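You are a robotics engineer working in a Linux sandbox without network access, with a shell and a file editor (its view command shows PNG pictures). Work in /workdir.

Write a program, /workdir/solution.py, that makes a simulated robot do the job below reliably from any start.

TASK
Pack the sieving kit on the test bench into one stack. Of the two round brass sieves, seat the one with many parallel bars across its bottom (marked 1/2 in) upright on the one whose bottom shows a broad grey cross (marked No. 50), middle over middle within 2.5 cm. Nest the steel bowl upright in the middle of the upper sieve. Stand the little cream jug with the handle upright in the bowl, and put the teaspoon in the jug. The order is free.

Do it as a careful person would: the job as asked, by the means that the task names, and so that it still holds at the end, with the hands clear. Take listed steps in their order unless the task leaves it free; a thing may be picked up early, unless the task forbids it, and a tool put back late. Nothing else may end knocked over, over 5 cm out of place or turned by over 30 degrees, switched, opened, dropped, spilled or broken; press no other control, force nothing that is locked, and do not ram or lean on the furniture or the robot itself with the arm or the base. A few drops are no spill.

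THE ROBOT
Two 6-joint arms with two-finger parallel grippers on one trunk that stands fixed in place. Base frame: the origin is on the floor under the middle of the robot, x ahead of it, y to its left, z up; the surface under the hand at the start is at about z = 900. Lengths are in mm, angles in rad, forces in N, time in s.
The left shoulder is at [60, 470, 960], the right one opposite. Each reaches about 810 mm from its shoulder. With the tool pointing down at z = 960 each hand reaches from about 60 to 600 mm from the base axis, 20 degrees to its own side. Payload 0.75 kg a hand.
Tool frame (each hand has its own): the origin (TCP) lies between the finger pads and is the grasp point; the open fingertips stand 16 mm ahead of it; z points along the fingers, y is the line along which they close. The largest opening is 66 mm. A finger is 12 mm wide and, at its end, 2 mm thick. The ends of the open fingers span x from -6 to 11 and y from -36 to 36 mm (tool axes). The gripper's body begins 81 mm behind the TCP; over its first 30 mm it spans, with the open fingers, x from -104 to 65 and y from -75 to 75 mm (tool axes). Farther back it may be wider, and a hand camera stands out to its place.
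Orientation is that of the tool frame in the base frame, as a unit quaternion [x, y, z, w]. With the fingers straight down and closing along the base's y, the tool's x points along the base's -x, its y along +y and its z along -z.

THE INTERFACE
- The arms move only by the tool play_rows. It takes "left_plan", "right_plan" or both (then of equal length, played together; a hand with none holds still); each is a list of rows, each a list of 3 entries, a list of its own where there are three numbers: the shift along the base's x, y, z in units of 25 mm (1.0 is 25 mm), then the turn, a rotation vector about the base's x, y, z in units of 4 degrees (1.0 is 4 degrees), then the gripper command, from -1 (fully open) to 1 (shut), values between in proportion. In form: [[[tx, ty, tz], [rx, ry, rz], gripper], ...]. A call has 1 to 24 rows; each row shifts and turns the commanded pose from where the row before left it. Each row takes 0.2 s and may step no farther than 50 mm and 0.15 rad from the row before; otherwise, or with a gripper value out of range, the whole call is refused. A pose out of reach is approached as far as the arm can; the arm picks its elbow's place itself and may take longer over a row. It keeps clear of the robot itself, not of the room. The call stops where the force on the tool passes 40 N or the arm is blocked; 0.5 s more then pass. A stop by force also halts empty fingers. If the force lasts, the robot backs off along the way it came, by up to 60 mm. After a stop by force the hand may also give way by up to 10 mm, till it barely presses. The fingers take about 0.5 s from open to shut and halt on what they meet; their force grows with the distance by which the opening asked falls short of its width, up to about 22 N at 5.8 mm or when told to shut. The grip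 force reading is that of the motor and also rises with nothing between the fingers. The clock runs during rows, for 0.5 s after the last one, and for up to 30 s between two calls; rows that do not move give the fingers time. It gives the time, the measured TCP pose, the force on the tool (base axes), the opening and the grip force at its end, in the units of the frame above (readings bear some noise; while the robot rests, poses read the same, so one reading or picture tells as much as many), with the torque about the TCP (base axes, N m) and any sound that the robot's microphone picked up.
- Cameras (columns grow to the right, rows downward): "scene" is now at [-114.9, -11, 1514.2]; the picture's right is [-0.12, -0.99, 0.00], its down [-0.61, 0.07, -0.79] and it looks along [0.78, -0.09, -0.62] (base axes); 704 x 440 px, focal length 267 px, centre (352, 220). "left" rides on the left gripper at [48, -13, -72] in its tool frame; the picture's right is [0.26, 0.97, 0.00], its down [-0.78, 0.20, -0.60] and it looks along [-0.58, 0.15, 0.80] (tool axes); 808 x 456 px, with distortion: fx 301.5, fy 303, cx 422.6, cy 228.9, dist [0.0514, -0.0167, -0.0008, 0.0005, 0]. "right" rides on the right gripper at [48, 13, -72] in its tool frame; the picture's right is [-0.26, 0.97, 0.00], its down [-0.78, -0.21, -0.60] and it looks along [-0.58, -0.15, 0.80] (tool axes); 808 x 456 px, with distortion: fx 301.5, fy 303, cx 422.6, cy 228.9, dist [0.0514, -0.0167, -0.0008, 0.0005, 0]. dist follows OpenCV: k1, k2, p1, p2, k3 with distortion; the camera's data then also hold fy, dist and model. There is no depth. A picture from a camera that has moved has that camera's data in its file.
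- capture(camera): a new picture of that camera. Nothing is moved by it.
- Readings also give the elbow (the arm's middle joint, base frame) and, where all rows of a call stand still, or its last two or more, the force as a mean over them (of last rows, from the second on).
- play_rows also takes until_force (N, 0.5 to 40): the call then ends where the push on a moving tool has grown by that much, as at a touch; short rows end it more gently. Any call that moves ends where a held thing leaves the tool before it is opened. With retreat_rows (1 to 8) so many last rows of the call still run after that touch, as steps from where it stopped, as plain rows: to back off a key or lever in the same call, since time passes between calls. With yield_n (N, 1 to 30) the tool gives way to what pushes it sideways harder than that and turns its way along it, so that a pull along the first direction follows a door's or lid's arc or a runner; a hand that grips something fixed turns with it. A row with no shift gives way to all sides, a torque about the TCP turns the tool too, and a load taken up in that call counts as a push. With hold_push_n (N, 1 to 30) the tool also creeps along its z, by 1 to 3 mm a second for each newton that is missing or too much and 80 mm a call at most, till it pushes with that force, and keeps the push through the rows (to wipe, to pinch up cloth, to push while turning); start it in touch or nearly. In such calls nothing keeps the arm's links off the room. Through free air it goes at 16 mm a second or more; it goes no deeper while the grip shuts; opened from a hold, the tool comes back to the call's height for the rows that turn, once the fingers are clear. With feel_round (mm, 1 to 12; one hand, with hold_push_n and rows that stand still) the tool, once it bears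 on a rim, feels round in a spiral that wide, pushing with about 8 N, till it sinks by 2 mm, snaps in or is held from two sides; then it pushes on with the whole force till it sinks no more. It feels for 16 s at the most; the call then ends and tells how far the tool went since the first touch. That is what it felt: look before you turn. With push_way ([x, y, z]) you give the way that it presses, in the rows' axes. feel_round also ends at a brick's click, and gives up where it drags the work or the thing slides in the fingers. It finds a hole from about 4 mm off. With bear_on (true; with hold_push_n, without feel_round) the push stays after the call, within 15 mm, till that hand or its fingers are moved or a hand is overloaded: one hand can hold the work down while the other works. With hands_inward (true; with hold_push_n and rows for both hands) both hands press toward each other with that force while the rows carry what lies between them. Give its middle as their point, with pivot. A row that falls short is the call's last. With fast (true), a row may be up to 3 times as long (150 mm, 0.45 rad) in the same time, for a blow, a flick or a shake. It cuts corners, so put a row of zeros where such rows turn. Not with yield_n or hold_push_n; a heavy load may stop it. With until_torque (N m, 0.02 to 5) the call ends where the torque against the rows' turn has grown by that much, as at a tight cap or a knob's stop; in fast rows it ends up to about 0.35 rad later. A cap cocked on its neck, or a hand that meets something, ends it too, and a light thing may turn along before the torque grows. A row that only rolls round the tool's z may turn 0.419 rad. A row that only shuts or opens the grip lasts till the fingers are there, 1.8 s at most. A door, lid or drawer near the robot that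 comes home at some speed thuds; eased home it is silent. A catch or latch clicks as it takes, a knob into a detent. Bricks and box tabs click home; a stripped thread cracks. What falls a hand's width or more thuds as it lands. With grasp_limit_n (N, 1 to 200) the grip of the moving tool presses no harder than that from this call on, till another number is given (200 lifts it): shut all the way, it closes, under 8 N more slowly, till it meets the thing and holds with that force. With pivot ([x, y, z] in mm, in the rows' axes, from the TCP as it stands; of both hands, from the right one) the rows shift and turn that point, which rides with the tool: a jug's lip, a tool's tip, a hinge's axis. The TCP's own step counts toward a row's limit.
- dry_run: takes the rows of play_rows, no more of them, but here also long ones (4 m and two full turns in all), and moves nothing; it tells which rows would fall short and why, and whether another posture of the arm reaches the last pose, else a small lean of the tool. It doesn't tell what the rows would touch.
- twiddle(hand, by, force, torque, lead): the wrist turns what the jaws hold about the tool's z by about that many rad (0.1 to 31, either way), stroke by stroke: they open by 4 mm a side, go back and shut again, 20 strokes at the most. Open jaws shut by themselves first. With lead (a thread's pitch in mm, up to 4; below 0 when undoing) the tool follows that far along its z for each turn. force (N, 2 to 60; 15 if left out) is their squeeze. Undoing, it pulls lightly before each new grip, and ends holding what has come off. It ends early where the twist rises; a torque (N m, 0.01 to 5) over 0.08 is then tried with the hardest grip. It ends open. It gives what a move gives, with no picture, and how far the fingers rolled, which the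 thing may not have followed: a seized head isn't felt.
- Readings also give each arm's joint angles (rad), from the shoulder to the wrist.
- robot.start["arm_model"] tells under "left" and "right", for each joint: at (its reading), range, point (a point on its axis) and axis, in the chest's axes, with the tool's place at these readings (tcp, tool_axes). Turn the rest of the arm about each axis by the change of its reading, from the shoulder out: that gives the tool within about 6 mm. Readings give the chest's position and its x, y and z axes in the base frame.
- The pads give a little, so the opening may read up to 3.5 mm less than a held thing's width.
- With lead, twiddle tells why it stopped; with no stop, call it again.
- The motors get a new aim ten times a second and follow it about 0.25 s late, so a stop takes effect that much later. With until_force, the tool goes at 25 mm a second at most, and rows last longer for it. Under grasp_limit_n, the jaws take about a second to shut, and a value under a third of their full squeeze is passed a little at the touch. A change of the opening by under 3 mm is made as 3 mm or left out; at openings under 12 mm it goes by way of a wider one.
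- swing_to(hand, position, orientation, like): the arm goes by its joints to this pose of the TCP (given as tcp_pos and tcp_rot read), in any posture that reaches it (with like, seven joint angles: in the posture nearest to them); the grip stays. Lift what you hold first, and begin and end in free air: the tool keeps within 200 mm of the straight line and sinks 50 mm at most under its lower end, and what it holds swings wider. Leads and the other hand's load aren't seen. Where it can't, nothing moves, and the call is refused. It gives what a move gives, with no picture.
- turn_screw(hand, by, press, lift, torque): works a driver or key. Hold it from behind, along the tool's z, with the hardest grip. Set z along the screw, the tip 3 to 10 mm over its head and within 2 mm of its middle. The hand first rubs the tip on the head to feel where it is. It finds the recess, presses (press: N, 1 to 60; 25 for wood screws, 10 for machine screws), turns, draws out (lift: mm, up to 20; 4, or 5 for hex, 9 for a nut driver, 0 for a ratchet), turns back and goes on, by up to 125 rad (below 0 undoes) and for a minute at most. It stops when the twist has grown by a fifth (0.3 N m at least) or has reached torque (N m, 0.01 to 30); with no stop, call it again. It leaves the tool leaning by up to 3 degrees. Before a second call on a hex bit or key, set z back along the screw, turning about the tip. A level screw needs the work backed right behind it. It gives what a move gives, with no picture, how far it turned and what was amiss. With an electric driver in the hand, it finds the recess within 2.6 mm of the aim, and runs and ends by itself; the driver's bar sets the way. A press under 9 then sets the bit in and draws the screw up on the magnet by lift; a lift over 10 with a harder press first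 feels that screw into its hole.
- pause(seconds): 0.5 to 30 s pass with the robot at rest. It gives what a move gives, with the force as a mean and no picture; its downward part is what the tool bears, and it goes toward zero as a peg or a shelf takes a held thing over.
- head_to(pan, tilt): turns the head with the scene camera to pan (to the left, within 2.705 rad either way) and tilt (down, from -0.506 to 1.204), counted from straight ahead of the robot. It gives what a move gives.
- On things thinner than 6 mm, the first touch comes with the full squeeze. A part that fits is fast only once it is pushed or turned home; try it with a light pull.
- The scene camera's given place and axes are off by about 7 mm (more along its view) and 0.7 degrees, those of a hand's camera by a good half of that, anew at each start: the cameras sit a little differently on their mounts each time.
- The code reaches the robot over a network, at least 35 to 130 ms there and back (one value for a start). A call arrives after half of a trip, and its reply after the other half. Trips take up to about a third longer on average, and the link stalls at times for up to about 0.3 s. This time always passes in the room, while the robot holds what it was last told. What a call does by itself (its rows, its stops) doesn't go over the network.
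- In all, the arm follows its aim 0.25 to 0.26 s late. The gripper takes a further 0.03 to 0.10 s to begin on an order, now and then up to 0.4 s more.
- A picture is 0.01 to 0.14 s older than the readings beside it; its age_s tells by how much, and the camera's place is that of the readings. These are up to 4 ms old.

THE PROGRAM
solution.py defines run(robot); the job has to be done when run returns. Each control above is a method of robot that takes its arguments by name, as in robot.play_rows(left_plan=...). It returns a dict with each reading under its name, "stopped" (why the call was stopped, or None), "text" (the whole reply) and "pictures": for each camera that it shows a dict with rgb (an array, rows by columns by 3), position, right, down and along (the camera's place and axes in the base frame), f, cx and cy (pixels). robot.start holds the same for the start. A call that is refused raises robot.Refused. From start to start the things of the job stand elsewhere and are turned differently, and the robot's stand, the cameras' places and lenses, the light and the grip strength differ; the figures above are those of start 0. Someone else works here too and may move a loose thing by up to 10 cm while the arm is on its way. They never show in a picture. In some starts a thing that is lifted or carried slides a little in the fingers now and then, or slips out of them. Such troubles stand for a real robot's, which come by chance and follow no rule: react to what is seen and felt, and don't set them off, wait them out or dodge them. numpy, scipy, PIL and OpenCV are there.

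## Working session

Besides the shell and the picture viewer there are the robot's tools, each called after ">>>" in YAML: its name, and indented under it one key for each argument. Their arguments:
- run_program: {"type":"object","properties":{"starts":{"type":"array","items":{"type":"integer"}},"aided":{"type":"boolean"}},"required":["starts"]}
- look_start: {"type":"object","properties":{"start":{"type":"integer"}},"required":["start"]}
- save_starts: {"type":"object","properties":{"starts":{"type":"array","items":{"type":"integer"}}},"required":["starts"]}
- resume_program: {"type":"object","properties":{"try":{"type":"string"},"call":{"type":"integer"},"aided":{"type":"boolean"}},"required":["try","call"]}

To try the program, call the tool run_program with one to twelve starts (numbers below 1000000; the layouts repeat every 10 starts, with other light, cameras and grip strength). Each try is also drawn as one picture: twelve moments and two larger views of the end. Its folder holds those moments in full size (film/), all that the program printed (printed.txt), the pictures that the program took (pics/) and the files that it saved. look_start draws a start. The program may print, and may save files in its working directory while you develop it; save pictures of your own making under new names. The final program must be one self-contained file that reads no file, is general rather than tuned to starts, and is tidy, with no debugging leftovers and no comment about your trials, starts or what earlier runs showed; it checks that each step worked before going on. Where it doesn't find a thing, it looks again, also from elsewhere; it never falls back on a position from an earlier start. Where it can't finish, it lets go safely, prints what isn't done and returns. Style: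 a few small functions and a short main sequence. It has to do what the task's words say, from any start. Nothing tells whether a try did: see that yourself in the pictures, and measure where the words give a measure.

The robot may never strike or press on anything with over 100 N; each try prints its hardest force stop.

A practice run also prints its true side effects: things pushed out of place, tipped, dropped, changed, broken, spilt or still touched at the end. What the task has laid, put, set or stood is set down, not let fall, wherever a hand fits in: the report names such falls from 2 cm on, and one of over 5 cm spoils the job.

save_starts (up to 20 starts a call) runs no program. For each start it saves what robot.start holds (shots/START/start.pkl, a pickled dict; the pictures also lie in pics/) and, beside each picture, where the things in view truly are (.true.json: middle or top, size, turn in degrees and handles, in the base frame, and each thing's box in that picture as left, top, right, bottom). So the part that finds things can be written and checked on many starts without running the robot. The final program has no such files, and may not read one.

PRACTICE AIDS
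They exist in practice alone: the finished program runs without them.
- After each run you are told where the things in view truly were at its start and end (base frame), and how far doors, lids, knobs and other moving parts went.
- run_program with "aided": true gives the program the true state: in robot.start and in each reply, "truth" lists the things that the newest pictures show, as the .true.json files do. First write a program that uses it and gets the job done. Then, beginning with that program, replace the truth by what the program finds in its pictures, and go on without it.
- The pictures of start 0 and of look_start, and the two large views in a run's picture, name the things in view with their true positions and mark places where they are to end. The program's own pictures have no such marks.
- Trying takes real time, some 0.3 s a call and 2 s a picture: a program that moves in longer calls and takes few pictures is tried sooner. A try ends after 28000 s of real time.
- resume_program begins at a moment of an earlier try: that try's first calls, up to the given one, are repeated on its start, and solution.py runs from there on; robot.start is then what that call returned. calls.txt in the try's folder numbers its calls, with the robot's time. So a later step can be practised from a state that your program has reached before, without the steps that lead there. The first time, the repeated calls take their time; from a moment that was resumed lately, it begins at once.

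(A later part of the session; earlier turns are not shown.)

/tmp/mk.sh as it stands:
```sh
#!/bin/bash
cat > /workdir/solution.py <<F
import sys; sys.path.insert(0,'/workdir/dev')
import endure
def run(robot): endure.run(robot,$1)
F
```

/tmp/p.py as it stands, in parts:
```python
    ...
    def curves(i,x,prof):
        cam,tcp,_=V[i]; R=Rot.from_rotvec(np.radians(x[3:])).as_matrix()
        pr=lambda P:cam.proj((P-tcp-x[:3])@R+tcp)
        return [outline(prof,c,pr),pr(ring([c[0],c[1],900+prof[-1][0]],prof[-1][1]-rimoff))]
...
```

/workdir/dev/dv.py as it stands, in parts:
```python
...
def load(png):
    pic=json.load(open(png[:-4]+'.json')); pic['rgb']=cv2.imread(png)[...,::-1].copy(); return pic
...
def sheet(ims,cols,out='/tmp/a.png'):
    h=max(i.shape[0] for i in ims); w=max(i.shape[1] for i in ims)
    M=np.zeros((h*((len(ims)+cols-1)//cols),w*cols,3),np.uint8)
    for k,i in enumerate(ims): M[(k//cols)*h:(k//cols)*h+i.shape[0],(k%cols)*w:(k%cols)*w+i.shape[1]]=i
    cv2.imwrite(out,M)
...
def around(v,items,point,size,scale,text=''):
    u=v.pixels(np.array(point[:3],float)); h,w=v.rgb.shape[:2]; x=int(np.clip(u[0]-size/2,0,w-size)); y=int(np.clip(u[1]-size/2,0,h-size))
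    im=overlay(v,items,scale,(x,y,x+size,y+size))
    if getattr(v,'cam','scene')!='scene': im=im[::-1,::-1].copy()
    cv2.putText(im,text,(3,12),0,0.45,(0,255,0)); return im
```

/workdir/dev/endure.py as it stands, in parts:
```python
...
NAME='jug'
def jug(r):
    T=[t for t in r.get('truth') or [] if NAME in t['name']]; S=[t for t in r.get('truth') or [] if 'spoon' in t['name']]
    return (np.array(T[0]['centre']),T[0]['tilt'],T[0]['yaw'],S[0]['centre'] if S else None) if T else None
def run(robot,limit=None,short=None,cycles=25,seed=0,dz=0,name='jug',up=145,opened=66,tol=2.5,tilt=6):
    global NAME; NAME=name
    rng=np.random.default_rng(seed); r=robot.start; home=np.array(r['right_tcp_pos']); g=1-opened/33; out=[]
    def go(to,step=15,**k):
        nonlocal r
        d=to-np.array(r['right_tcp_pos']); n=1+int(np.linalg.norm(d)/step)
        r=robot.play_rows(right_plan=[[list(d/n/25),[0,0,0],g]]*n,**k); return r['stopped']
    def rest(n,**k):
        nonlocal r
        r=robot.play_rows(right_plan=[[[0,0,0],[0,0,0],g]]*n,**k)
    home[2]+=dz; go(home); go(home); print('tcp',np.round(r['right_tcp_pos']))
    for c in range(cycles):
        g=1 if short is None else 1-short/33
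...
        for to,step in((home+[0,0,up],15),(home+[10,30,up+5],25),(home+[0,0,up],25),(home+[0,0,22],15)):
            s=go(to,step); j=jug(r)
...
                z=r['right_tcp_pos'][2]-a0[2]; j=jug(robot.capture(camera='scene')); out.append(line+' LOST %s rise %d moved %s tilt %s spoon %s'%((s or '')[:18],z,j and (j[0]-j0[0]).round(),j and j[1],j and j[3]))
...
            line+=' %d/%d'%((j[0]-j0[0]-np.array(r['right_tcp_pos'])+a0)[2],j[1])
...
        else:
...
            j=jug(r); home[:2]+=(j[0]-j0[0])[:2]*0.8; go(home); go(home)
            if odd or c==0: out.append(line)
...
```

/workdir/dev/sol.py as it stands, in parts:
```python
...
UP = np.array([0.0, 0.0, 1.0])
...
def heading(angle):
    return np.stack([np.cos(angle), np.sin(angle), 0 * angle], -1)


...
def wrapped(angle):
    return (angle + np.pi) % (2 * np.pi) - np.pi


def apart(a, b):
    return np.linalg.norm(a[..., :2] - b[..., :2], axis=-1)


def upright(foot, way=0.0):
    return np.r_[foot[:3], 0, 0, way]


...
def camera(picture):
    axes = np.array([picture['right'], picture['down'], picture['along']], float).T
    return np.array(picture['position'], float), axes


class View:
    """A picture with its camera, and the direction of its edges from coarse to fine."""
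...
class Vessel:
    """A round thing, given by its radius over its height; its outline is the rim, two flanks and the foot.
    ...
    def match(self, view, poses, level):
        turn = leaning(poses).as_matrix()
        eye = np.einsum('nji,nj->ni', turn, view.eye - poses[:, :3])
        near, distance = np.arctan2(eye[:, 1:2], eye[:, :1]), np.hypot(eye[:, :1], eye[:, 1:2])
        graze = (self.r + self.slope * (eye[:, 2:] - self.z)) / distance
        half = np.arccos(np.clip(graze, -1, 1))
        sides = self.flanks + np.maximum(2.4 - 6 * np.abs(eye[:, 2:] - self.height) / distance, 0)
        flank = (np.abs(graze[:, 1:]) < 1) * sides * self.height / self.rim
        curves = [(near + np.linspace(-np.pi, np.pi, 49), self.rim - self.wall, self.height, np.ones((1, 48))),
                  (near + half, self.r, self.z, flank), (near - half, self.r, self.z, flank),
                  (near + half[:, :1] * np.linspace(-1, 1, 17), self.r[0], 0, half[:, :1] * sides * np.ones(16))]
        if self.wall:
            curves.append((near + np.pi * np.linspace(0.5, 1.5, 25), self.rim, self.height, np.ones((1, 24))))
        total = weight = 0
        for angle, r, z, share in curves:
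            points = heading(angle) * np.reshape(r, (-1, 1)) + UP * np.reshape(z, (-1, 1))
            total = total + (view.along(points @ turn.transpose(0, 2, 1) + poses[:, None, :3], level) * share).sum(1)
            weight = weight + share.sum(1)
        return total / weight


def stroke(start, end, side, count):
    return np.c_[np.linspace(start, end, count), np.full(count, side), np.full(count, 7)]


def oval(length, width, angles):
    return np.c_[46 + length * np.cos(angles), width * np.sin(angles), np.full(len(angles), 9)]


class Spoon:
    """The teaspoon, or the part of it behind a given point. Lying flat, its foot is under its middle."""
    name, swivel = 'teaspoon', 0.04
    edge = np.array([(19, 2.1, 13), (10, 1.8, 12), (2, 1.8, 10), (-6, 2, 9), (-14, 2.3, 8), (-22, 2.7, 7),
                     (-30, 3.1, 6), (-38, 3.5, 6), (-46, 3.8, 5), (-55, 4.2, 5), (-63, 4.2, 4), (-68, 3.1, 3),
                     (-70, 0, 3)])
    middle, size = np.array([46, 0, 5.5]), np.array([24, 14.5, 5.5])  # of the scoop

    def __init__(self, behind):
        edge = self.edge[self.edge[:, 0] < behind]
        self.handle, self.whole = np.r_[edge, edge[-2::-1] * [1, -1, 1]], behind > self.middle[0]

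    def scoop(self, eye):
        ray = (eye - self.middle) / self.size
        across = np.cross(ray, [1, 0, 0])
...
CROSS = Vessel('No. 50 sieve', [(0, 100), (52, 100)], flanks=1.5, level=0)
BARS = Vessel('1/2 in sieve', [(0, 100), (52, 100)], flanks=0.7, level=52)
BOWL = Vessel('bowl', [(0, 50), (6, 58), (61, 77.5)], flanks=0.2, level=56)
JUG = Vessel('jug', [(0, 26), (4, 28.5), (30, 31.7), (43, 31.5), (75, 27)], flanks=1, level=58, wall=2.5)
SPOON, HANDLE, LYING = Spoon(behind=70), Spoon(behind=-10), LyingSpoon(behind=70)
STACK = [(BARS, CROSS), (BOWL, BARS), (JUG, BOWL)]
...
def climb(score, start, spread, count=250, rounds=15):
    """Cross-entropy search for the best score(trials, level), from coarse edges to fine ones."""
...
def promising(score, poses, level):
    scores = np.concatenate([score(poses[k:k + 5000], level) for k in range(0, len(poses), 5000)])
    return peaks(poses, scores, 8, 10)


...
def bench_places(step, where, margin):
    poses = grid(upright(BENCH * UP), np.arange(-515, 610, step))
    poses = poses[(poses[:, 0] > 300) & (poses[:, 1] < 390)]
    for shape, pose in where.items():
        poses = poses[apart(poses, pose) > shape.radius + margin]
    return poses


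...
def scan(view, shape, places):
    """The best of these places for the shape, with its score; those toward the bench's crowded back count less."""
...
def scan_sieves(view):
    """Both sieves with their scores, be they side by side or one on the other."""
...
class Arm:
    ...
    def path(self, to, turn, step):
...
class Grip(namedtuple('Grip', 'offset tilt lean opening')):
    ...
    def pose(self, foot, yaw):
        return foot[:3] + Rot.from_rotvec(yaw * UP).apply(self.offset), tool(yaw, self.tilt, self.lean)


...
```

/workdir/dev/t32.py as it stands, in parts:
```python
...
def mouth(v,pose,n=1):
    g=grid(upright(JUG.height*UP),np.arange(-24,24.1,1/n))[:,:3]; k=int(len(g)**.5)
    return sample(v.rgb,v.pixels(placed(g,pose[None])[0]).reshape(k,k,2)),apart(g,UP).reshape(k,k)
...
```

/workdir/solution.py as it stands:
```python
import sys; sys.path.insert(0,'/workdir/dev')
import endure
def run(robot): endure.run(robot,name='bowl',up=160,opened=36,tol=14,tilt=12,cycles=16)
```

>>> resume_program:
  try: "030_start202"
  call: 104
  aided: true

```text
start 202: the program ran to its end; ended at 401 s after 146 calls; force stops 0; side effects: none; picture: runs/041_start202/film.png
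truly, at the start (base frame, mm): test sieve middle [480.0, 210.0, 926.0], turned 0.0 degrees; test sieve middle [442.0, -18.0, 926.0], turned -85.0 degrees; weighing bowl middle [438.0, -396.0, 930.0], turned 172.0 degrees; creamer jug middle [394.0, -242.0, 937.0], turned 98.0 degrees; teaspoon middle [460.0, -165.0, 907.0], turned 0.0 degrees; pan of damp stone middle [460.0, 440.0, 952.0], turned -87.0 degrees; pan of damp stone middle [460.0, 440.0, 917.0], turned -90.0 degrees; tin of asphalt binder middle [460.0, 610.0, 927.0], turned 0.0 degrees; asphalt core middle [460.0, 720.0, 931.0], turned 0.0 degrees; sample cup middle [610.0, 440.0, 955.0], turned 0.0 degrees; sample oven power switch middle [556.0, 665.0, 957.0], turned to -12.0 degrees (shut -12.0, open 12.0); sample oven door middle [545.0, 773.0, 1137.0], turned to 0.0 degrees (shut 0.0, open 110.0); gauge plunger middle [705.0, -100.0, 1093.0], slid to -0.0 (shut 0.0, open 75.0)
truly, at the end (base frame, mm): test sieve middle [442.0, -22.0, 978.0], turned -28.0 degrees; test sieve middle [442.0, -18.0, 926.0], turned -85.0 degrees; weighing bowl middle [397.0, -431.0, 930.0], turned 152.0 degrees; creamer jug middle [393.0, -242.0, 937.0], turned 101.0 degrees; teaspoon middle [414.0, -243.0, 968.0], turned -140.0 degrees; bench balance tare key middle [599.0, -455.0, 938.0], slid to -0.0 (shut 0.0, open 3.0); pan of damp stone middle [460.0, 440.0, 952.0], turned -87.0 degrees; pan of damp stone middle [460.0, 440.0, 917.0], turned -90.0 degrees; bags drawer middle [540.0, -200.0, 696.0], slid to 0.0 (shut 0.0, open 368.0); bench balance middle [710.0, -390.0, 929.0], turned -90.0 degrees; hot plate dial middle [634.0, 185.0, 939.0], turned to 0.0 degrees (shut 0.0, open 140.0)
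truly, parts that move: sample oven power switch turns from -12 (shut) to 12 (open) degrees: -12 at the start, -12 to -12 on the way, -12 at the end; sample oven door turns from 0 (shut) to 110 (open) degrees: 0 at the start, 0 to 0 on the way, 0 at the end; gauge plunger slides from 0 (shut) to 75 (open) mm: -0 at the start, -0 to -0 on the way, -0 at the end; hot plate dial turns from 0 (shut) to 140 (open) degrees: 0 at the start, 0 to 0 on the way, 0 at the end; bags drawer slides from 0 (shut) to 368 (open) mm: 0 at the start, 0 to 0 on the way, 0 at the end; bench balance tare key slides from 0 (shut) to 3 (open) mm: -0 at the start, -0 to -0 on the way, -0 at the end
tcp [ 367. -382.  951.]
c0 gap 3.4 gf 24 h 931: -21/5 -20/4 -21/5 -19/3
done all
```

```bash
cd /workdir; /tmp/mk.sh "limit=8,dz=20,up=80,cycles=20"
```

```text
(no output)
```

>>> resume_program:
  try: "030_start202"
  call: 137
  aided: true

```text
start 202: the program ran to its end; ended at 412 s after 148 calls; force stops 0; side effects: teaspoon on the floor; creamer jug broken; creamer jug was dropped, not set down; creamer jug was let fall 6094 cm into its place; picture: runs/042_start202/film.png
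truly, at the start (base frame, mm): test sieve middle [480.0, 210.0, 926.0], turned 0.0 degrees; test sieve middle [442.0, -18.0, 926.0], turned -85.0 degrees; weighing bowl middle [438.0, -396.0, 930.0], turned 172.0 degrees; creamer jug middle [394.0, -242.0, 937.0], turned 98.0 degrees; teaspoon middle [460.0, -165.0, 907.0], turned 0.0 degrees; pan of damp stone middle [460.0, 440.0, 952.0], turned -87.0 degrees; pan of damp stone middle [460.0, 440.0, 917.0], turned -90.0 degrees; tin of asphalt binder middle [460.0, 610.0, 927.0], turned 0.0 degrees; asphalt core middle [460.0, 720.0, 931.0], turned 0.0 degrees; sample cup middle [610.0, 440.0, 955.0], turned 0.0 degrees; sample oven power switch middle [556.0, 665.0, 957.0], turned to -12.0 degrees (shut -12.0, open 12.0); sample oven door middle [545.0, 773.0, 1137.0], turned to 0.0 degrees (shut 0.0, open 110.0); gauge plunger middle [705.0, -100.0, 1093.0], slid to -0.0 (shut 0.0, open 75.0)
truly, at the end (base frame, mm): test sieve middle [442.0, -22.0, 978.0], turned -28.0 degrees; test sieve middle [442.0, -18.0, 926.0], turned -85.0 degrees; weighing bowl middle [442.0, -16.0, 986.0], turned -147.0 degrees; creamer jug middle [74229.0, 7667.0, -60002.0], turned -180.0 degrees; teaspoon middle [391.0, -331.0, 7.0], turned -146.0 degrees; bench balance tare key middle [599.0, -455.0, 938.0], slid to -0.0 (shut 0.0, open 3.0); pan of damp stone middle [460.0, 440.0, 952.0], turned -87.0 degrees; pan of damp stone middle [460.0, 440.0, 917.0], turned -90.0 degrees; gauge plunger middle [705.0, -100.0, 1093.0], slid to -0.0 (shut 0.0, open 75.0); bench balance middle [710.0, -390.0, 929.0], turned -90.0 degrees; bags drawer middle [540.0, -200.0, 696.0], slid to 0.0 (shut 0.0, open 368.0); hot plate dial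 middle [634.0, 185.0, 939.0], turned to 0.0 degrees (shut 0.0, open 140.0); core height gauge middle [730.0, -100.0, 1040.0], turned -90.0 degrees; sample cup middle [610.0, 440.0, 955.0], turned 0.0 degrees
truly, parts that move: sample oven power switch turns from -12 (shut) to 12 (open) degrees: -12 at the start, -12 to -12 on the way, -12 at the end; sample oven door turns from 0 (shut) to 110 (open) degrees: 0 at the start, 0 to 0 on the way, 0 at the end; gauge plunger slides from 0 (shut) to 75 (open) mm: -0 at the start, -0 to -0 on the way, -0 at the end; bench balance tare key slides from 0 (shut) to 3 (open) mm: -0 at the start, -0 to -0 on the way, -0 at the end; bags drawer slides from 0 (shut) to 368 (open) mm: 0 at the start, 0 to 0 on the way, 0 at the end; hot plate dial turns from 0 (shut) to 140 (open) degrees: 0 at the start, 0 to 0 on the way, 0 at the end
tcp [ 392. -261.  949.]
c0 gap 64.3 gf 7 h 939: 0/1 0/1 0/0 0/2
c2 gap 64.3 gf 6 h 937: LOST  rise 61 moved [-15.  -8.   1.] tilt 1 spoon [390.0, -263.0, 968.0]
c5 gap 62.9 gf 6 h 938: -8/23 -7/22 -8/23 -8/23
c6 gap 63.6 gf 7 h 937: LOST stopped in row 5 ( rise 57 moved [-4. -4.  0.] tilt 0 spoon [378.0, -272.0, 962.0]
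c12 gap 62.9 gf 6 h 937: 0/2 1/1 1/1 0/7
c16 gap 62.6 gf 7 h 937: 1/2 LOST stopped in row 2 ( rise 96 moved [ 73869.   7942. -60939.] tilt 77 spoon [390.0, -331.0, 7.0]
```

```bash
cd /workdir; sed -i "s|line+=' %d/%d'%((j\[0\]-j0\[0\]-np.array(r\['right_tcp_pos'\])+a0)\[2\],j\[1\])|line+=' %d/%d/%.1f'%((j[0]-j0[0]-np.array(r['right_tcp_pos'])+a0)[2],j[1],r['right_finger_gap'])|; s|home\[:2\]+=(j\[0\]-j0\[0\])\[:2\]\*0.8|home[:2]+=(j[0]-j0[0])[:2]|; s|(home+\[0,0,22\],15)|(np.r_[first[:2],home[2]+22],15)|; s|    for c in range(cycles):|    first=home.copy()\n    for c in range(cycles):|" dev/endure.py; /tmp/mk.sh "name='bowl',up=160,opened=36,tol=-1,cycles=14,seed=3"
```

```text
(no output)
```

>>> resume_program:
  try: "030_start202"
  call: 104
  aided: true

```text
start 202: the program ran to its end; ended at 338 s after 112 calls; force stops 0; side effects: weigh bowl was dropped, not set down; picture: runs/043_start202/film.png
truly, at the start (base frame, mm): test sieve middle [480.0, 210.0, 926.0], turned 0.0 degrees; test sieve middle [442.0, -18.0, 926.0], turned -85.0 degrees; weighing bowl middle [438.0, -396.0, 930.0], turned 172.0 degrees; creamer jug middle [394.0, -242.0, 937.0], turned 98.0 degrees; teaspoon middle [460.0, -165.0, 907.0], turned 0.0 degrees; pan of damp stone middle [460.0, 440.0, 952.0], turned -87.0 degrees; pan of damp stone middle [460.0, 440.0, 917.0], turned -90.0 degrees; tin of asphalt binder middle [460.0, 610.0, 927.0], turned 0.0 degrees; asphalt core middle [460.0, 720.0, 931.0], turned 0.0 degrees; sample cup middle [610.0, 440.0, 955.0], turned 0.0 degrees; sample oven power switch middle [556.0, 665.0, 957.0], turned to -12.0 degrees (shut -12.0, open 12.0); sample oven door middle [545.0, 773.0, 1137.0], turned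 to 0.0 degrees (shut 0.0, open 110.0); gauge plunger middle [705.0, -100.0, 1093.0], slid to -0.0 (shut 0.0, open 75.0)
truly, at the end (base frame, mm): test sieve middle [442.0, -22.0, 978.0], turned -28.0 degrees; test sieve middle [442.0, -18.0, 926.0], turned -85.0 degrees; weighing bowl middle [360.0, -246.0, 46.0], turned -122.0 degrees; creamer jug middle [393.0, -242.0, 937.0], turned 101.0 degrees; teaspoon middle [414.0, -243.0, 968.0], turned -140.0 degrees; bench balance tare key middle [599.0, -455.0, 938.0], slid to -0.0 (shut 0.0, open 3.0); pan of damp stone middle [460.0, 440.0, 952.0], turned -87.0 degrees; pan of damp stone middle [460.0, 440.0, 917.0], turned -90.0 degrees; bench balance middle [710.0, -390.0, 929.0], turned -90.0 degrees; hot plate dial middle [634.0, 185.0, 939.0], turned to 0.0 degrees (shut 0.0, open 140.0); gauge plunger middle [705.0, -100.0, 1093.0], slid to -0.0 (shut 0.0, open 75.0)
truly, parts that move: sample oven power switch turns from -12 (shut) to 12 (open) degrees: -12 at the start, -12 to -12 on the way, -12 at the end; sample oven door turns from 0 (shut) to 110 (open) degrees: 0 at the start, 0 to 0 on the way, 0 at the end; gauge plunger slides from 0 (shut) to 75 (open) mm: -0 at the start, -0 to -0 on the way, -0 at the end; bench balance tare key slides from 0 (shut) to 3 (open) mm: -0 at the start, -0 to -0 on the way, -0 at the end; bags drawer slides from 0 (shut) to 368 (open) mm: 0 at the start, 0 to 0 on the way, 0 at the end; hot plate dial turns from 0 (shut) to 140 (open) degrees: 0 at the start, 0 to 0 on the way, 0 at the end
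tcp [ 367. -382.  951.]
c0 gap 3.4 gf 24 h 931: LOST stopped in row 10  rise 119 moved [-64.  17.  -1.] tilt 0 spoon [414.0, -243.0, 968.0]
c1 gap 3.1 gf 24 h 931: -3/2/3.1 -3/2/3.1 -3/2/2.7 0/1/2.7
c2 gap 3.1 gf 24 h 931: -3/3/3.4 -2/2/3.4 -3/3/3.1 -1/2/3.1
c3 gap 3.4 gf 24 h 931: -4/3/3.4 -4/2/3.4 -5/3/3.4 -2/2/3.4
c4 gap 3.7 gf 24 h 931: -22/4/3.4 -21/4/3.4 -22/5/3.4 -20/3/3.4
c5 gap 3.4 gf 24 h 931: -5/3/3.4 -3/3/3.4 -4/3/3.4 -3/2/3.4
c6 gap 3.7 gf 24 h 931: -4/4/3.7 -4/3/3.7 -5/4/3.7 -3/2/3.4
c7 gap 3.7 gf 24 h 931: -18/4/3.7 -18/4/3.7 -19/5/3.7 -17/3/3.7
c8 gap 4.1 gf 24 h 931: -6/5/3.7 -5/4/3.7 -6/5/3.7 -4/4/3.7
c9 gap 4.1 gf 24 h 930: -5/5/3.7 -5/5/3.7 -5/5/3.7 -4/4/3.7
c10 gap 3.4 gf 24 h 930: -5/5/3.1 -5/5/3.1 -7/6/3.1 -5/5/3.1
c11 gap 2.7 gf 24 h 931: -7/5/2.4 -6/5/2.4 -6/5/2.4 -5/4/2.4
c12 gap 2.4 gf 24 h 930: LOST stopped in row 11  rise 151 moved [ -63.  165. -880.] tilt 32 spoon [414.0, -243.0, 968.0]
```

```bash
cd /workdir; python - <<'E'
s=open('dev/endure.py').read()
s=s.replace("first=home.copy()","first=home+[55,-50,0]; losses=0")
s=s.replace("((home+[0,0,up],15),(home+[10,30,up+5],25),(home+[0,0,up],25),(np.r_[first[:2],home[2]+22],15))","((home+[0,0,up],15),(np.r_[first[:2],home[2]+25],15))")
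s=s.replace("rest(14,hold_push_n=5,push_way=[0,0,-1]); g=1-opened/33; rest(3)","rest(10,hold_push_n=4,push_way=[0,0,-1]); g=1-opened/33; rest(3)")
s=s.replace("print('\\n'.join(out)); return","print('\\n'.join(out)); return")
open('dev/endure.py','w').write(s)
E
sed -n 14,40p dev/endure.py; /tmp/mk.sh "dz=0,up=85,cycles=30,seed=5,tol=4,tilt=8"
```

```text
    def rest(n,**k):
        nonlocal r
        r=robot.play_rows(right_plan=[[[0,0,0],[0,0,0],g]]*n,**k)
    home[2]+=dz; go(home); go(home); print('tcp',np.round(r['right_tcp_pos']))
    first=home+[55,-50,0]; losses=0
    for c in range(cycles):
        g=1 if short is None else 1-short/33
        rest(8+rng.integers(3),**({'grasp_limit_n':limit} if limit else {}))
        odd=False; j0=jug(r); a0=np.array(r['right_tcp_pos']); line='c%d gap %.1f gf %.0f h %d:'%(c,r['right_finger_gap'],r['right_grasp_force'],j0[0][2])
        for to,step in((home+[0,0,up],15),(np.r_[first[:2],home[2]+25],15)):
            s=go(to,step); j=jug(r)
            if s or j is None or j[0][2]<j0[0][2]+3 and to[2]>home[2]+up-1:
                z=r['right_tcp_pos'][2]-a0[2]; j=jug(robot.capture(camera='scene')); out.append(line+' LOST %s rise %d moved %s tilt %s spoon %s'%((s or '')[:18],z,j and (j[0]-j0[0]).round(),j and j[1],j and j[3]))
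                if not j or j[1]>10: print('\n'.join(out)); return
                home[:2]+=(j[0]-j0[0])[:2]; g=1-opened/33; go(home+[0,0,up+5]); go(home+[0,0,50]); go(home+[0,0,50]); go(home); go(home); break
            line+=' %d/%d/%.1f'%((j[0]-j0[0]-np.array(r['right_tcp_pos'])+a0)[2],j[1],r['right_finger_gap'])
            odd=odd or abs((j[0]-j0[0]-np.array(r['right_tcp_pos'])+a0)[2])>tol or j[1]>tilt
        else:
            rest(10,hold_push_n=4,push_way=[0,0,-1]); g=1-opened/33; rest(3)
            j=jug(r); home[:2]+=(j[0]-j0[0])[:2]; go(home); go(home)
            if odd or c==0: out.append(line)
            if j[1]>10: print('\n'.join(out)); print('tipped',j); return
    print('\n'.join(out)); print('done all')
```

>>> resume_program:
  try: "030_start202"
  call: 137
  aided: true

```text
start 202: the program ran to its end; ended at 510 s after 202 calls; force stops 0; side effects: creamer jug tipped; creamer jug was dropped, not set down; creamer jug was let fall 7 cm into its place; picture: runs/044_start202/film.png
truly, at the start (base frame, mm): test sieve middle [480.0, 210.0, 926.0], turned 0.0 degrees; test sieve middle [442.0, -18.0, 926.0], turned -85.0 degrees; weighing bowl middle [438.0, -396.0, 930.0], turned 172.0 degrees; creamer jug middle [394.0, -242.0, 937.0], turned 98.0 degrees; teaspoon middle [460.0, -165.0, 907.0], turned 0.0 degrees; pan of damp stone middle [460.0, 440.0, 952.0], turned -87.0 degrees; pan of damp stone middle [460.0, 440.0, 917.0], turned -90.0 degrees; tin of asphalt binder middle [460.0, 610.0, 927.0], turned 0.0 degrees; asphalt core middle [460.0, 720.0, 931.0], turned 0.0 degrees; sample cup middle [610.0, 440.0, 955.0], turned 0.0 degrees; sample oven power switch middle [556.0, 665.0, 957.0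], turned to -12.0 degrees (shut -12.0, open 12.0); sample oven door middle [545.0, 773.0, 1137.0], turned to 0.0 degrees (shut 0.0, open 110.0); gauge plunger middle [705.0, -100.0, 1093.0], slid to -0.0 (shut 0.0, open 75.0)
truly, at the end (base frame, mm): test sieve middle [442.0, -22.0, 978.0], turned -28.0 degrees; test sieve middle [442.0, -18.0, 926.0], turned -85.0 degrees; weighing bowl middle [442.0, -16.0, 986.0], turned -147.0 degrees; creamer jug middle [489.0, -296.0, 925.0], turned 159.0 degrees; teaspoon middle [517.0, -243.0, 911.0], turned -102.0 degrees; bench balance tare key middle [599.0, -455.0, 938.0], slid to -0.0 (shut 0.0, open 3.0); bench balance middle [710.0, -390.0, 929.0], turned -90.0 degrees; bags drawer middle [540.0, -200.0, 696.0], slid to 0.0 (shut 0.0, open 368.0); gauge plunger middle [705.0, -100.0, 1093.0], slid to -0.0 (shut 0.0, open 75.0); pan of damp stone middle [460.0, 440.0, 952.0], turned -87.0 degrees; core height gauge middle [730.0, -100.0, 1040.0], turned -90.0 degrees; pan of damp stone middle [460.0, 440.0, 917.0], turned -90.0 degrees; hot plate dial middle [634.0, 185.0, 939.0], turned to 0.0 degrees (shut 0.0, open 140.0); sample cup middle [610.0, 440.0, 955.0], turned 0.0 degrees
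truly, parts that move: sample oven power switch turns from -12 (shut) to 12 (open) degrees: -12 at the start, -12 to -12 on the way, -12 at the end; sample oven door turns from 0 (shut) to 110 (open) degrees: 0 at the start, 0 to 0 on the way, 0 at the end; gauge plunger slides from 0 (shut) to 75 (open) mm: -0 at the start, -0 to -0 on the way, -0 at the end; bench balance tare key slides from 0 (shut) to 3 (open) mm: -0 at the start, -0 to -0 on the way, -0 at the end; bags drawer slides from 0 (shut) to 368 (open) mm: 0 at the start, 0 to 0 on the way, 0 at the end; hot plate dial turns from 0 (shut) to 140 (open) degrees: 0 at the start, 0 to 0 on the way, 0 at the end
tcp [ 393. -262.  930.]
c0 gap 61.2 gf 24 h 937: 1/3/61.2 0/1/61.2
c28 gap 54.4 gf 24 h 938: -9/21/53.0 LOST stopped in row 1 ( rise 67 moved [ 30. -14. -13.] tilt 86 spoon [517.0, -243.0, 911.0]
```

```bash
cd /workdir; python - <<'E'
s=open('dev/endure.py').read()
s=s.replace("    return (np.array(T[0]['centre']),","    if T and NAME=='jug': y=np.radians(T[0]['yaw']); T[0]=dict(T[0],centre=np.array(T[0]['centre'])-13.5*np.array([np.cos(y),np.sin(y),0]))\n    return (np.array(T[0]['centre']),")
s=s.replace("first=home+[55,-50,0]; losses=0","first=home+[55,-50,0]; off=home[:2]-jug(r)[0][:2]")
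s=s.replace("home[:2]+=(j[0]-j0[0])[:2]","home[:2]=j[0][:2]+off")
s=s.replace("print('tipped',j)","print('tipped',c,j)")
open('dev/endure.py','w').write(s)
E
/tmp/mk.sh "dz=0,up=145,cycles=30,seed=6,tol=4,tilt=8"
```

```text
(no output)
```

>>> resume_program:
  try: "030_start202"
  call: 137
  aided: true

```text
start 202: the program ran to its end; ended at 213 s after 12 calls; force stops 0; side effects: creamer jug tipped; picture: runs/045_start202/film.png
truly, at the start (base frame, mm): test sieve middle [480.0, 210.0, 926.0], turned 0.0 degrees; test sieve middle [442.0, -18.0, 926.0], turned -85.0 degrees; weighing bowl middle [438.0, -396.0, 930.0], turned 172.0 degrees; creamer jug middle [394.0, -242.0, 937.0], turned 98.0 degrees; teaspoon middle [460.0, -165.0, 907.0], turned 0.0 degrees; pan of damp stone middle [460.0, 440.0, 952.0], turned -87.0 degrees; pan of damp stone middle [460.0, 440.0, 917.0], turned -90.0 degrees; tin of asphalt binder middle [460.0, 610.0, 927.0], turned 0.0 degrees; asphalt core middle [460.0, 720.0, 931.0], turned 0.0 degrees; sample cup middle [610.0, 440.0, 955.0], turned 0.0 degrees; sample oven power switch middle [556.0, 665.0, 957.0], turned to -12.0 degrees (shut -12.0, open 12.0); sample oven door middle [545.0, 773.0, 1137.0], turned to 0.0 degrees (shut 0.0, open 110.0); gauge plunger middle [705.0, -100.0, 1093.0], slid to -0.0 (shut 0.0, open 75.0)
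truly, at the end (base frame, mm): test sieve middle [442.0, -22.0, 978.0], turned -28.0 degrees; test sieve middle [442.0, -18.0, 926.0], turned -85.0 degrees; weighing bowl middle [442.0, -16.0, 986.0], turned -147.0 degrees; creamer jug middle [456.0, -321.0, 931.0], turned 152.0 degrees; teaspoon middle [482.0, -282.0, 909.0], turned -112.0 degrees; bench balance tare key middle [599.0, -455.0, 938.0], slid to -0.0 (shut 0.0, open 3.0); bench balance middle [710.0, -390.0, 929.0], turned -90.0 degrees; gauge plunger middle [705.0, -100.0, 1093.0], slid to -0.0 (shut 0.0, open 75.0); pan of damp stone middle [460.0, 440.0, 952.0], turned -87.0 degrees; bags drawer middle [540.0, -200.0, 696.0], slid to 0.0 (shut 0.0, open 368.0); pan of damp stone middle [460.0, 440.0, 917.0], turned -90.0 degrees; core height gauge middle [730.0, -100.0, 1040.0], turned -90.0 degrees; hot plate dial middle [634.0, 185.0, 939.0], turned to 0.0 degrees (shut 0.0, open 140.0); sample cup middle [610.0, 440.0, 955.0], turned 0.0 degrees
truly, parts that move: sample oven power switch turns from -12 (shut) to 12 (open) degrees: -12 at the start, -12 to -12 on the way, -12 at the end; sample oven door turns from 0 (shut) to 110 (open) degrees: 0 at the start, 0 to 0 on the way, 0 at the end; gauge plunger slides from 0 (shut) to 75 (open) mm: -0 at the start, -0 to -0 on the way, -0 at the end; bench balance tare key slides from 0 (shut) to 3 (open) mm: -0 at the start, -0 to -0 on the way, -0 at the end; bags drawer slides from 0 (shut) to 368 (open) mm: 0 at the start, 0 to 0 on the way, 0 at the end; hot plate dial turns from 0 (shut) to 140 (open) degrees: 0 at the start, 0 to 0 on the way, 0 at the end
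tcp [ 393. -262.  930.]
c0 gap 61.2 gf 24 h 937: 1/3/61.2 1/0/61.2
c1 gap 60.2 gf 24 h 937: LOST stopped in row 7 ( rise 82 moved [ 14. -20.  -6.] tilt 88 spoon [482.0, -282.0, 909.0]
```

```bash
cd /workdir; python - <<'E'
import sys,glob,pickle,numpy as np,cv2,json
sys.path.insert(0,'dev'); import dv,sol
L=pickle.load(open('runs/025_start58/log.pkl','rb')); print([t for t in L[140][2].get('truth') or L[139][2]['truth'] if 'jug' in t['name']])
S=[('030_start201','217',(400,-194)),('030_start202','167',(394,-231)),('036_start202',None,(526,-314)),('040_start202',None,(427,-332)),('044_start202',None,(489,-296)),('045_start202',None,(456,-321)),('039_start202',None,(374,-264)),('026_start58',None,(428,-349))]
ims=[]
for d,n,p in S:
    f=f'runs/{d}/pics/{n}_scene.png' if n else sorted(glob.glob(f'runs/{d}/pics/*_scene.png'))[-1]
    pic=dv.load(f); v=sol.View(pic,*sol.camera(pic),(2,1.2,.7,8)); print(f)
    ims.append(dv.around(v,[],np.r_[p,930],100,3.6,d))
dv.sheet(ims,4)
E
```

```text
[{'name': 'creamer jug', 'centre': [339.0, -221.0, 943.0], 'size': [90.0, 63.0, 75.0], 'yaw': 54.0, 'tilt': 88, 'foot_top_z': [889.0, 997.0]}]
runs/030_start201/pics/217_scene.png
runs/030_start202/pics/167_scene.png
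runs/036_start202/pics/172_scene.png
runs/040_start202/pics/172_scene.png
runs/044_start202/pics/386_scene.png
runs/045_start202/pics/180_scene.png
runs/039_start202/pics/201_scene.png
runs/026_start58/pics/401_scene.png
```

View /tmp/a.png

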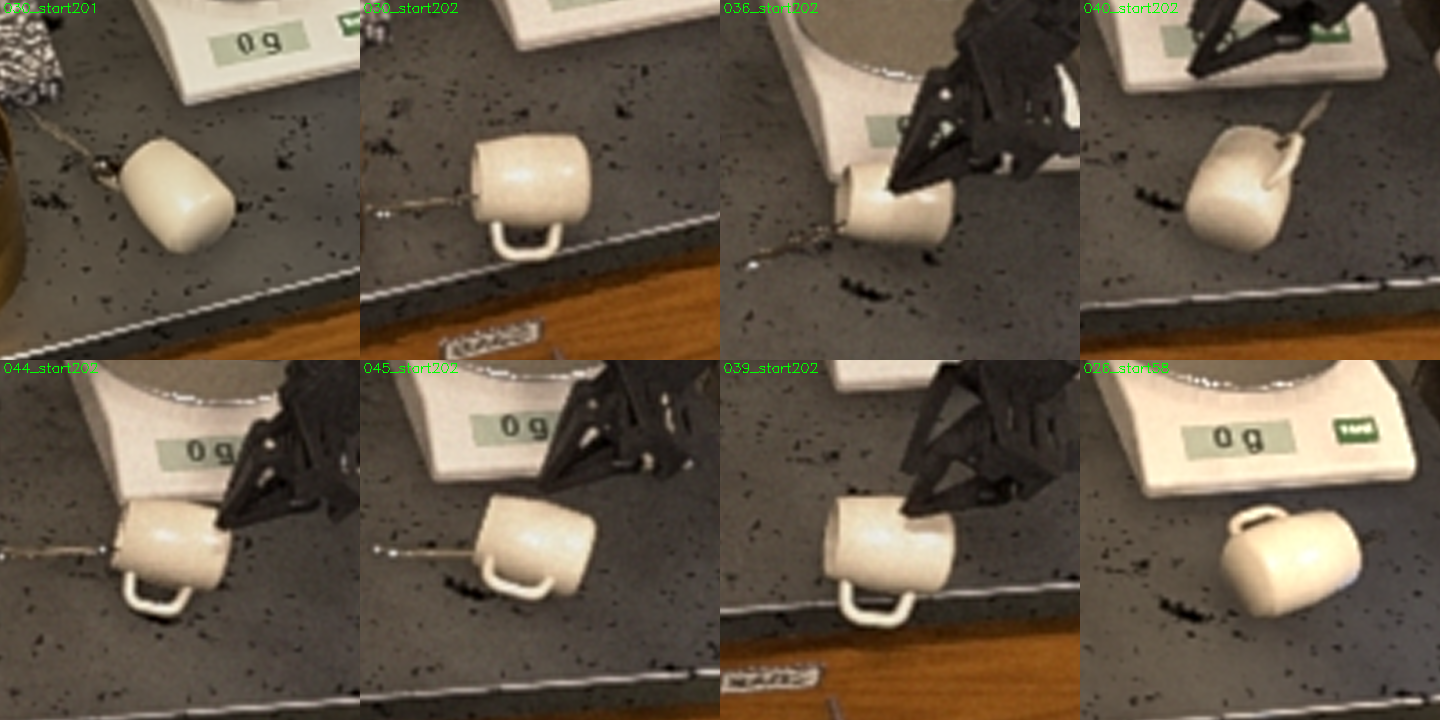

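```bash
cd /workdir; python - <<'E'
s=open('dev/sol.py').read()
def rep(a,b):
    global s
    assert s.count(a)==1,a
    s=s.replace(a,b)
rep('''        curves = [(near + np.linspace(-np.pi, np.pi, 49), self.rim - self.wall, self.height, np.ones((1, 48))),
                  (near + half, self.r, self.z, flank), (near - half, self.r, self.z, flank),
                  (near + half[:, :1] * np.linspace(-1, 1, 17), self.r[0], 0, half[:, :1] * sides * np.ones(16))]
        if self.wall:
            curves.append((near + np.pi * np.linspace(0.5, 1.5, 25), self.rim, self.height, np.ones((1, 24))))
        total = weight = 0
        for angle, r, z, share in curves:
''','''        curves = [(near + half, self.r, self.z, flank), (near - half, self.r, self.z, flank)]
        total = weight = 0
        for angle, r, z, share in curves + self.ends(near, half, eye[:, 2:], sides):
''')
rep('''        return total / weight

''','''        return total / weight

    def ends(self, near, half, eye_level, sides):
        rim = (near + np.linspace(-np.pi, np.pi, 49), self.rim - self.wall, self.height, np.ones((1, 48)))
        foot = (near + half[:, :1] * np.linspace(-1, 1, 17), self.r[0], 0, half[:, :1] * sides * np.ones(16))
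        lip = (near + np.pi * np.linspace(0.5, 1.5, 25), self.rim, self.height, np.ones((1, 24)))
        return [rim, foot, lip] if self.wall else [rim, foot]


class Fallen(Vessel):
    """A vessel on its side. Its pose is that of the bench under its middle, headed like its mouth."""
    swivel = 0.1

    def match(self, view, poses, level):
        feet = poses[:, :3] + self.radius * UP - self.height / 2 * heading(poses[:, 5])
        return super().match(view, np.c_[feet, np.pi / 2 * heading(poses[:, 5] + np.pi / 2)], level)

    def ends(self, near, half, eye_level, sides):
        front, back = (near + turn + np.linspace(-1.3, 1.3, 13) for turn in (0, np.pi))
        inside, under, each = eye_level > self.height, eye_level < 0, np.full(12, 2.0)
        return [(front, self.rim, self.height, each[None]), (back, self.rim, self.height, inside * each),
                (back, self.rim - self.wall, self.height, inside * each),
                (front, self.r[0], 0, ~under * each), (back, self.r[0], 0, under * each)]

''')
rep('''JUG = Vessel('jug', [(0, 26), (4, 28.5), (30, 31.7), (43, 31.5), (75, 27)], flanks=1, level=58, wall=2.5)
''','''BARREL = [(0, 26), (4, 28.5), (30, 31.7), (43, 31.5), (75, 27)]
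JUG = Vessel('jug', BARREL, flanks=1, level=58, wall=2.5)
FALLEN = Fallen('fallen jug', BARREL, flanks=0.5, level=0, wall=2.5)
''')
open('dev/sol.py','w').write(s)
E
cat > dev/t39.py <<'E'
import sys,glob,pickle,numpy as np,cv2,json,time
sys.path.insert(0,'/workdir/dev'); import dv,sol
from sol import *
S=[('030_start201','217',(400,-194)),('030_start201','229',(400,-194)),('030_start202','167',(394,-231)),('030_start202','179',(394,-231)),('036_start202',None,(526,-314)),('040_start202',None,(427,-332)),('044_start202',None,(489,-296)),('045_start202',None,(456,-321)),('039_start202',None,(374,-264)),('026_start58',None,(428,-349)),('030_start201','192',(381,-224)),('030_start202','143',(394,-242))]
ims=[]
for d,n,p in S:
    f=f'runs/{d}/pics/{n}_scene.png' if n else sorted(glob.glob(f'runs/{d}/pics/*_scene.png'))[-1]
    pic=dv.load(f); v=sol.View(pic,*sol.camera(pic),(2,1.2,.7,8)); t=time.time()
    where={s:fit[0] for s,fit in zip((CROSS,BARS),scan_sieves(v))}
    up=scan(v,JUG,bench_places(5,where,7)); t=time.time()
    places=np.concatenate([bench_places(8,where,20)+upright(0*UP,w) for w in np.arange(0,3.1,0.26)])
    score=lambda poses,level: FALLEN.match(v,poses,level)
    starts=promising(score,places,0)
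    fits=[climb(score,s+upright(0*UP,w),[5,5,3,0,0,0.1]) for s in starts for w in (0,np.pi)]
    k=int(np.argmax([f[1] for f in fits])); pose,q=fits[k]
    print(d,n,p,'upright',up[0][:2],'%.2f'%up[1],'| fallen',pose[:3].round(),np.degrees(wrapped(pose[5])).round(),'%.2f flipped %.2f'%(q,fits[k^1][1]),'other %.2f'%max([0]+[f[1] for f in fits if apart(f[0],pose)>60]),'%.1fs'%(time.time()-t))
    ims.append(dv.around(v,[(FALLEN,pose)],np.r_[p,930],70,3.6,d))
dv.sheet(ims,6)
E
python dev/t39.py
```

```text
030_start201 217 (400, -194) upright [ 379. -171.] 0.40 | fallen [ 402. -188.  885.] 17.0 0.84 flipped 0.65 other 0.65 1.5s
030_start201 229 (400, -194) upright [ 383. -167.] 0.38 | fallen [ 407. -188.  883.] 17.0 0.86 flipped 0.66 other 0.63 1.4s
030_start202 167 (394, -231) upright [ 373. -223.] 0.44 | fallen [ 413. -227.  888.] -101.0 0.83 flipped 0.81 other 0.61 1.5s
030_start202 179 (394, -231) upright [ 371. -223.] 0.43 | fallen [ 409. -227.  886.] -101.0 0.83 flipped 0.76 other 0.60 1.5s
036_start202 None (526, -314) upright [ 582. -300.] 0.36 | fallen [548.  12. 913.] 113.0 0.59 flipped 0.58 other 0.46 1.5s
040_start202 None (427, -332) upright [ 416. -312.] 0.58 | fallen [ 420. -314.  904.] -32.0 0.67 flipped 0.50 other 0.57 1.7s
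044_start202 None (489, -296) upright [ 455. -278.] 0.33 | fallen [ 514. -296.  885.] -105.0 0.62 flipped 0.61 other 0.61 1.4s
045_start202 None (456, -321) upright [ 429. -307.] 0.37 | fallen [ 457. -315.  897.] -122.0 0.74 flipped 0.56 other 0.62 1.4s
039_start202 None (374, -264) upright [ 349. -228.] 0.29 | fallen [ 388. -260.  887.] -103.0 0.64 flipped 0.62 other 0.61 1.4s
026_start58 None (428, -349) upright [ 383. -358.] 0.34 | fallen [ 421. -369.  888.] -77.0 0.81 flipped 0.66 other 0.51 1.3s
030_start201 192 (381, -224) upright [ 364. -223.] 0.72 | fallen [ 385. -233.  884.] -22.0 0.75 flipped 0.58 other 0.64 1.3s
030_start202 143 (394, -242) upright [ 388. -243.] 0.71 | fallen [ 409. -253.  887.] -22.0 0.75 flipped 0.57 other 0.60 1.4s
```

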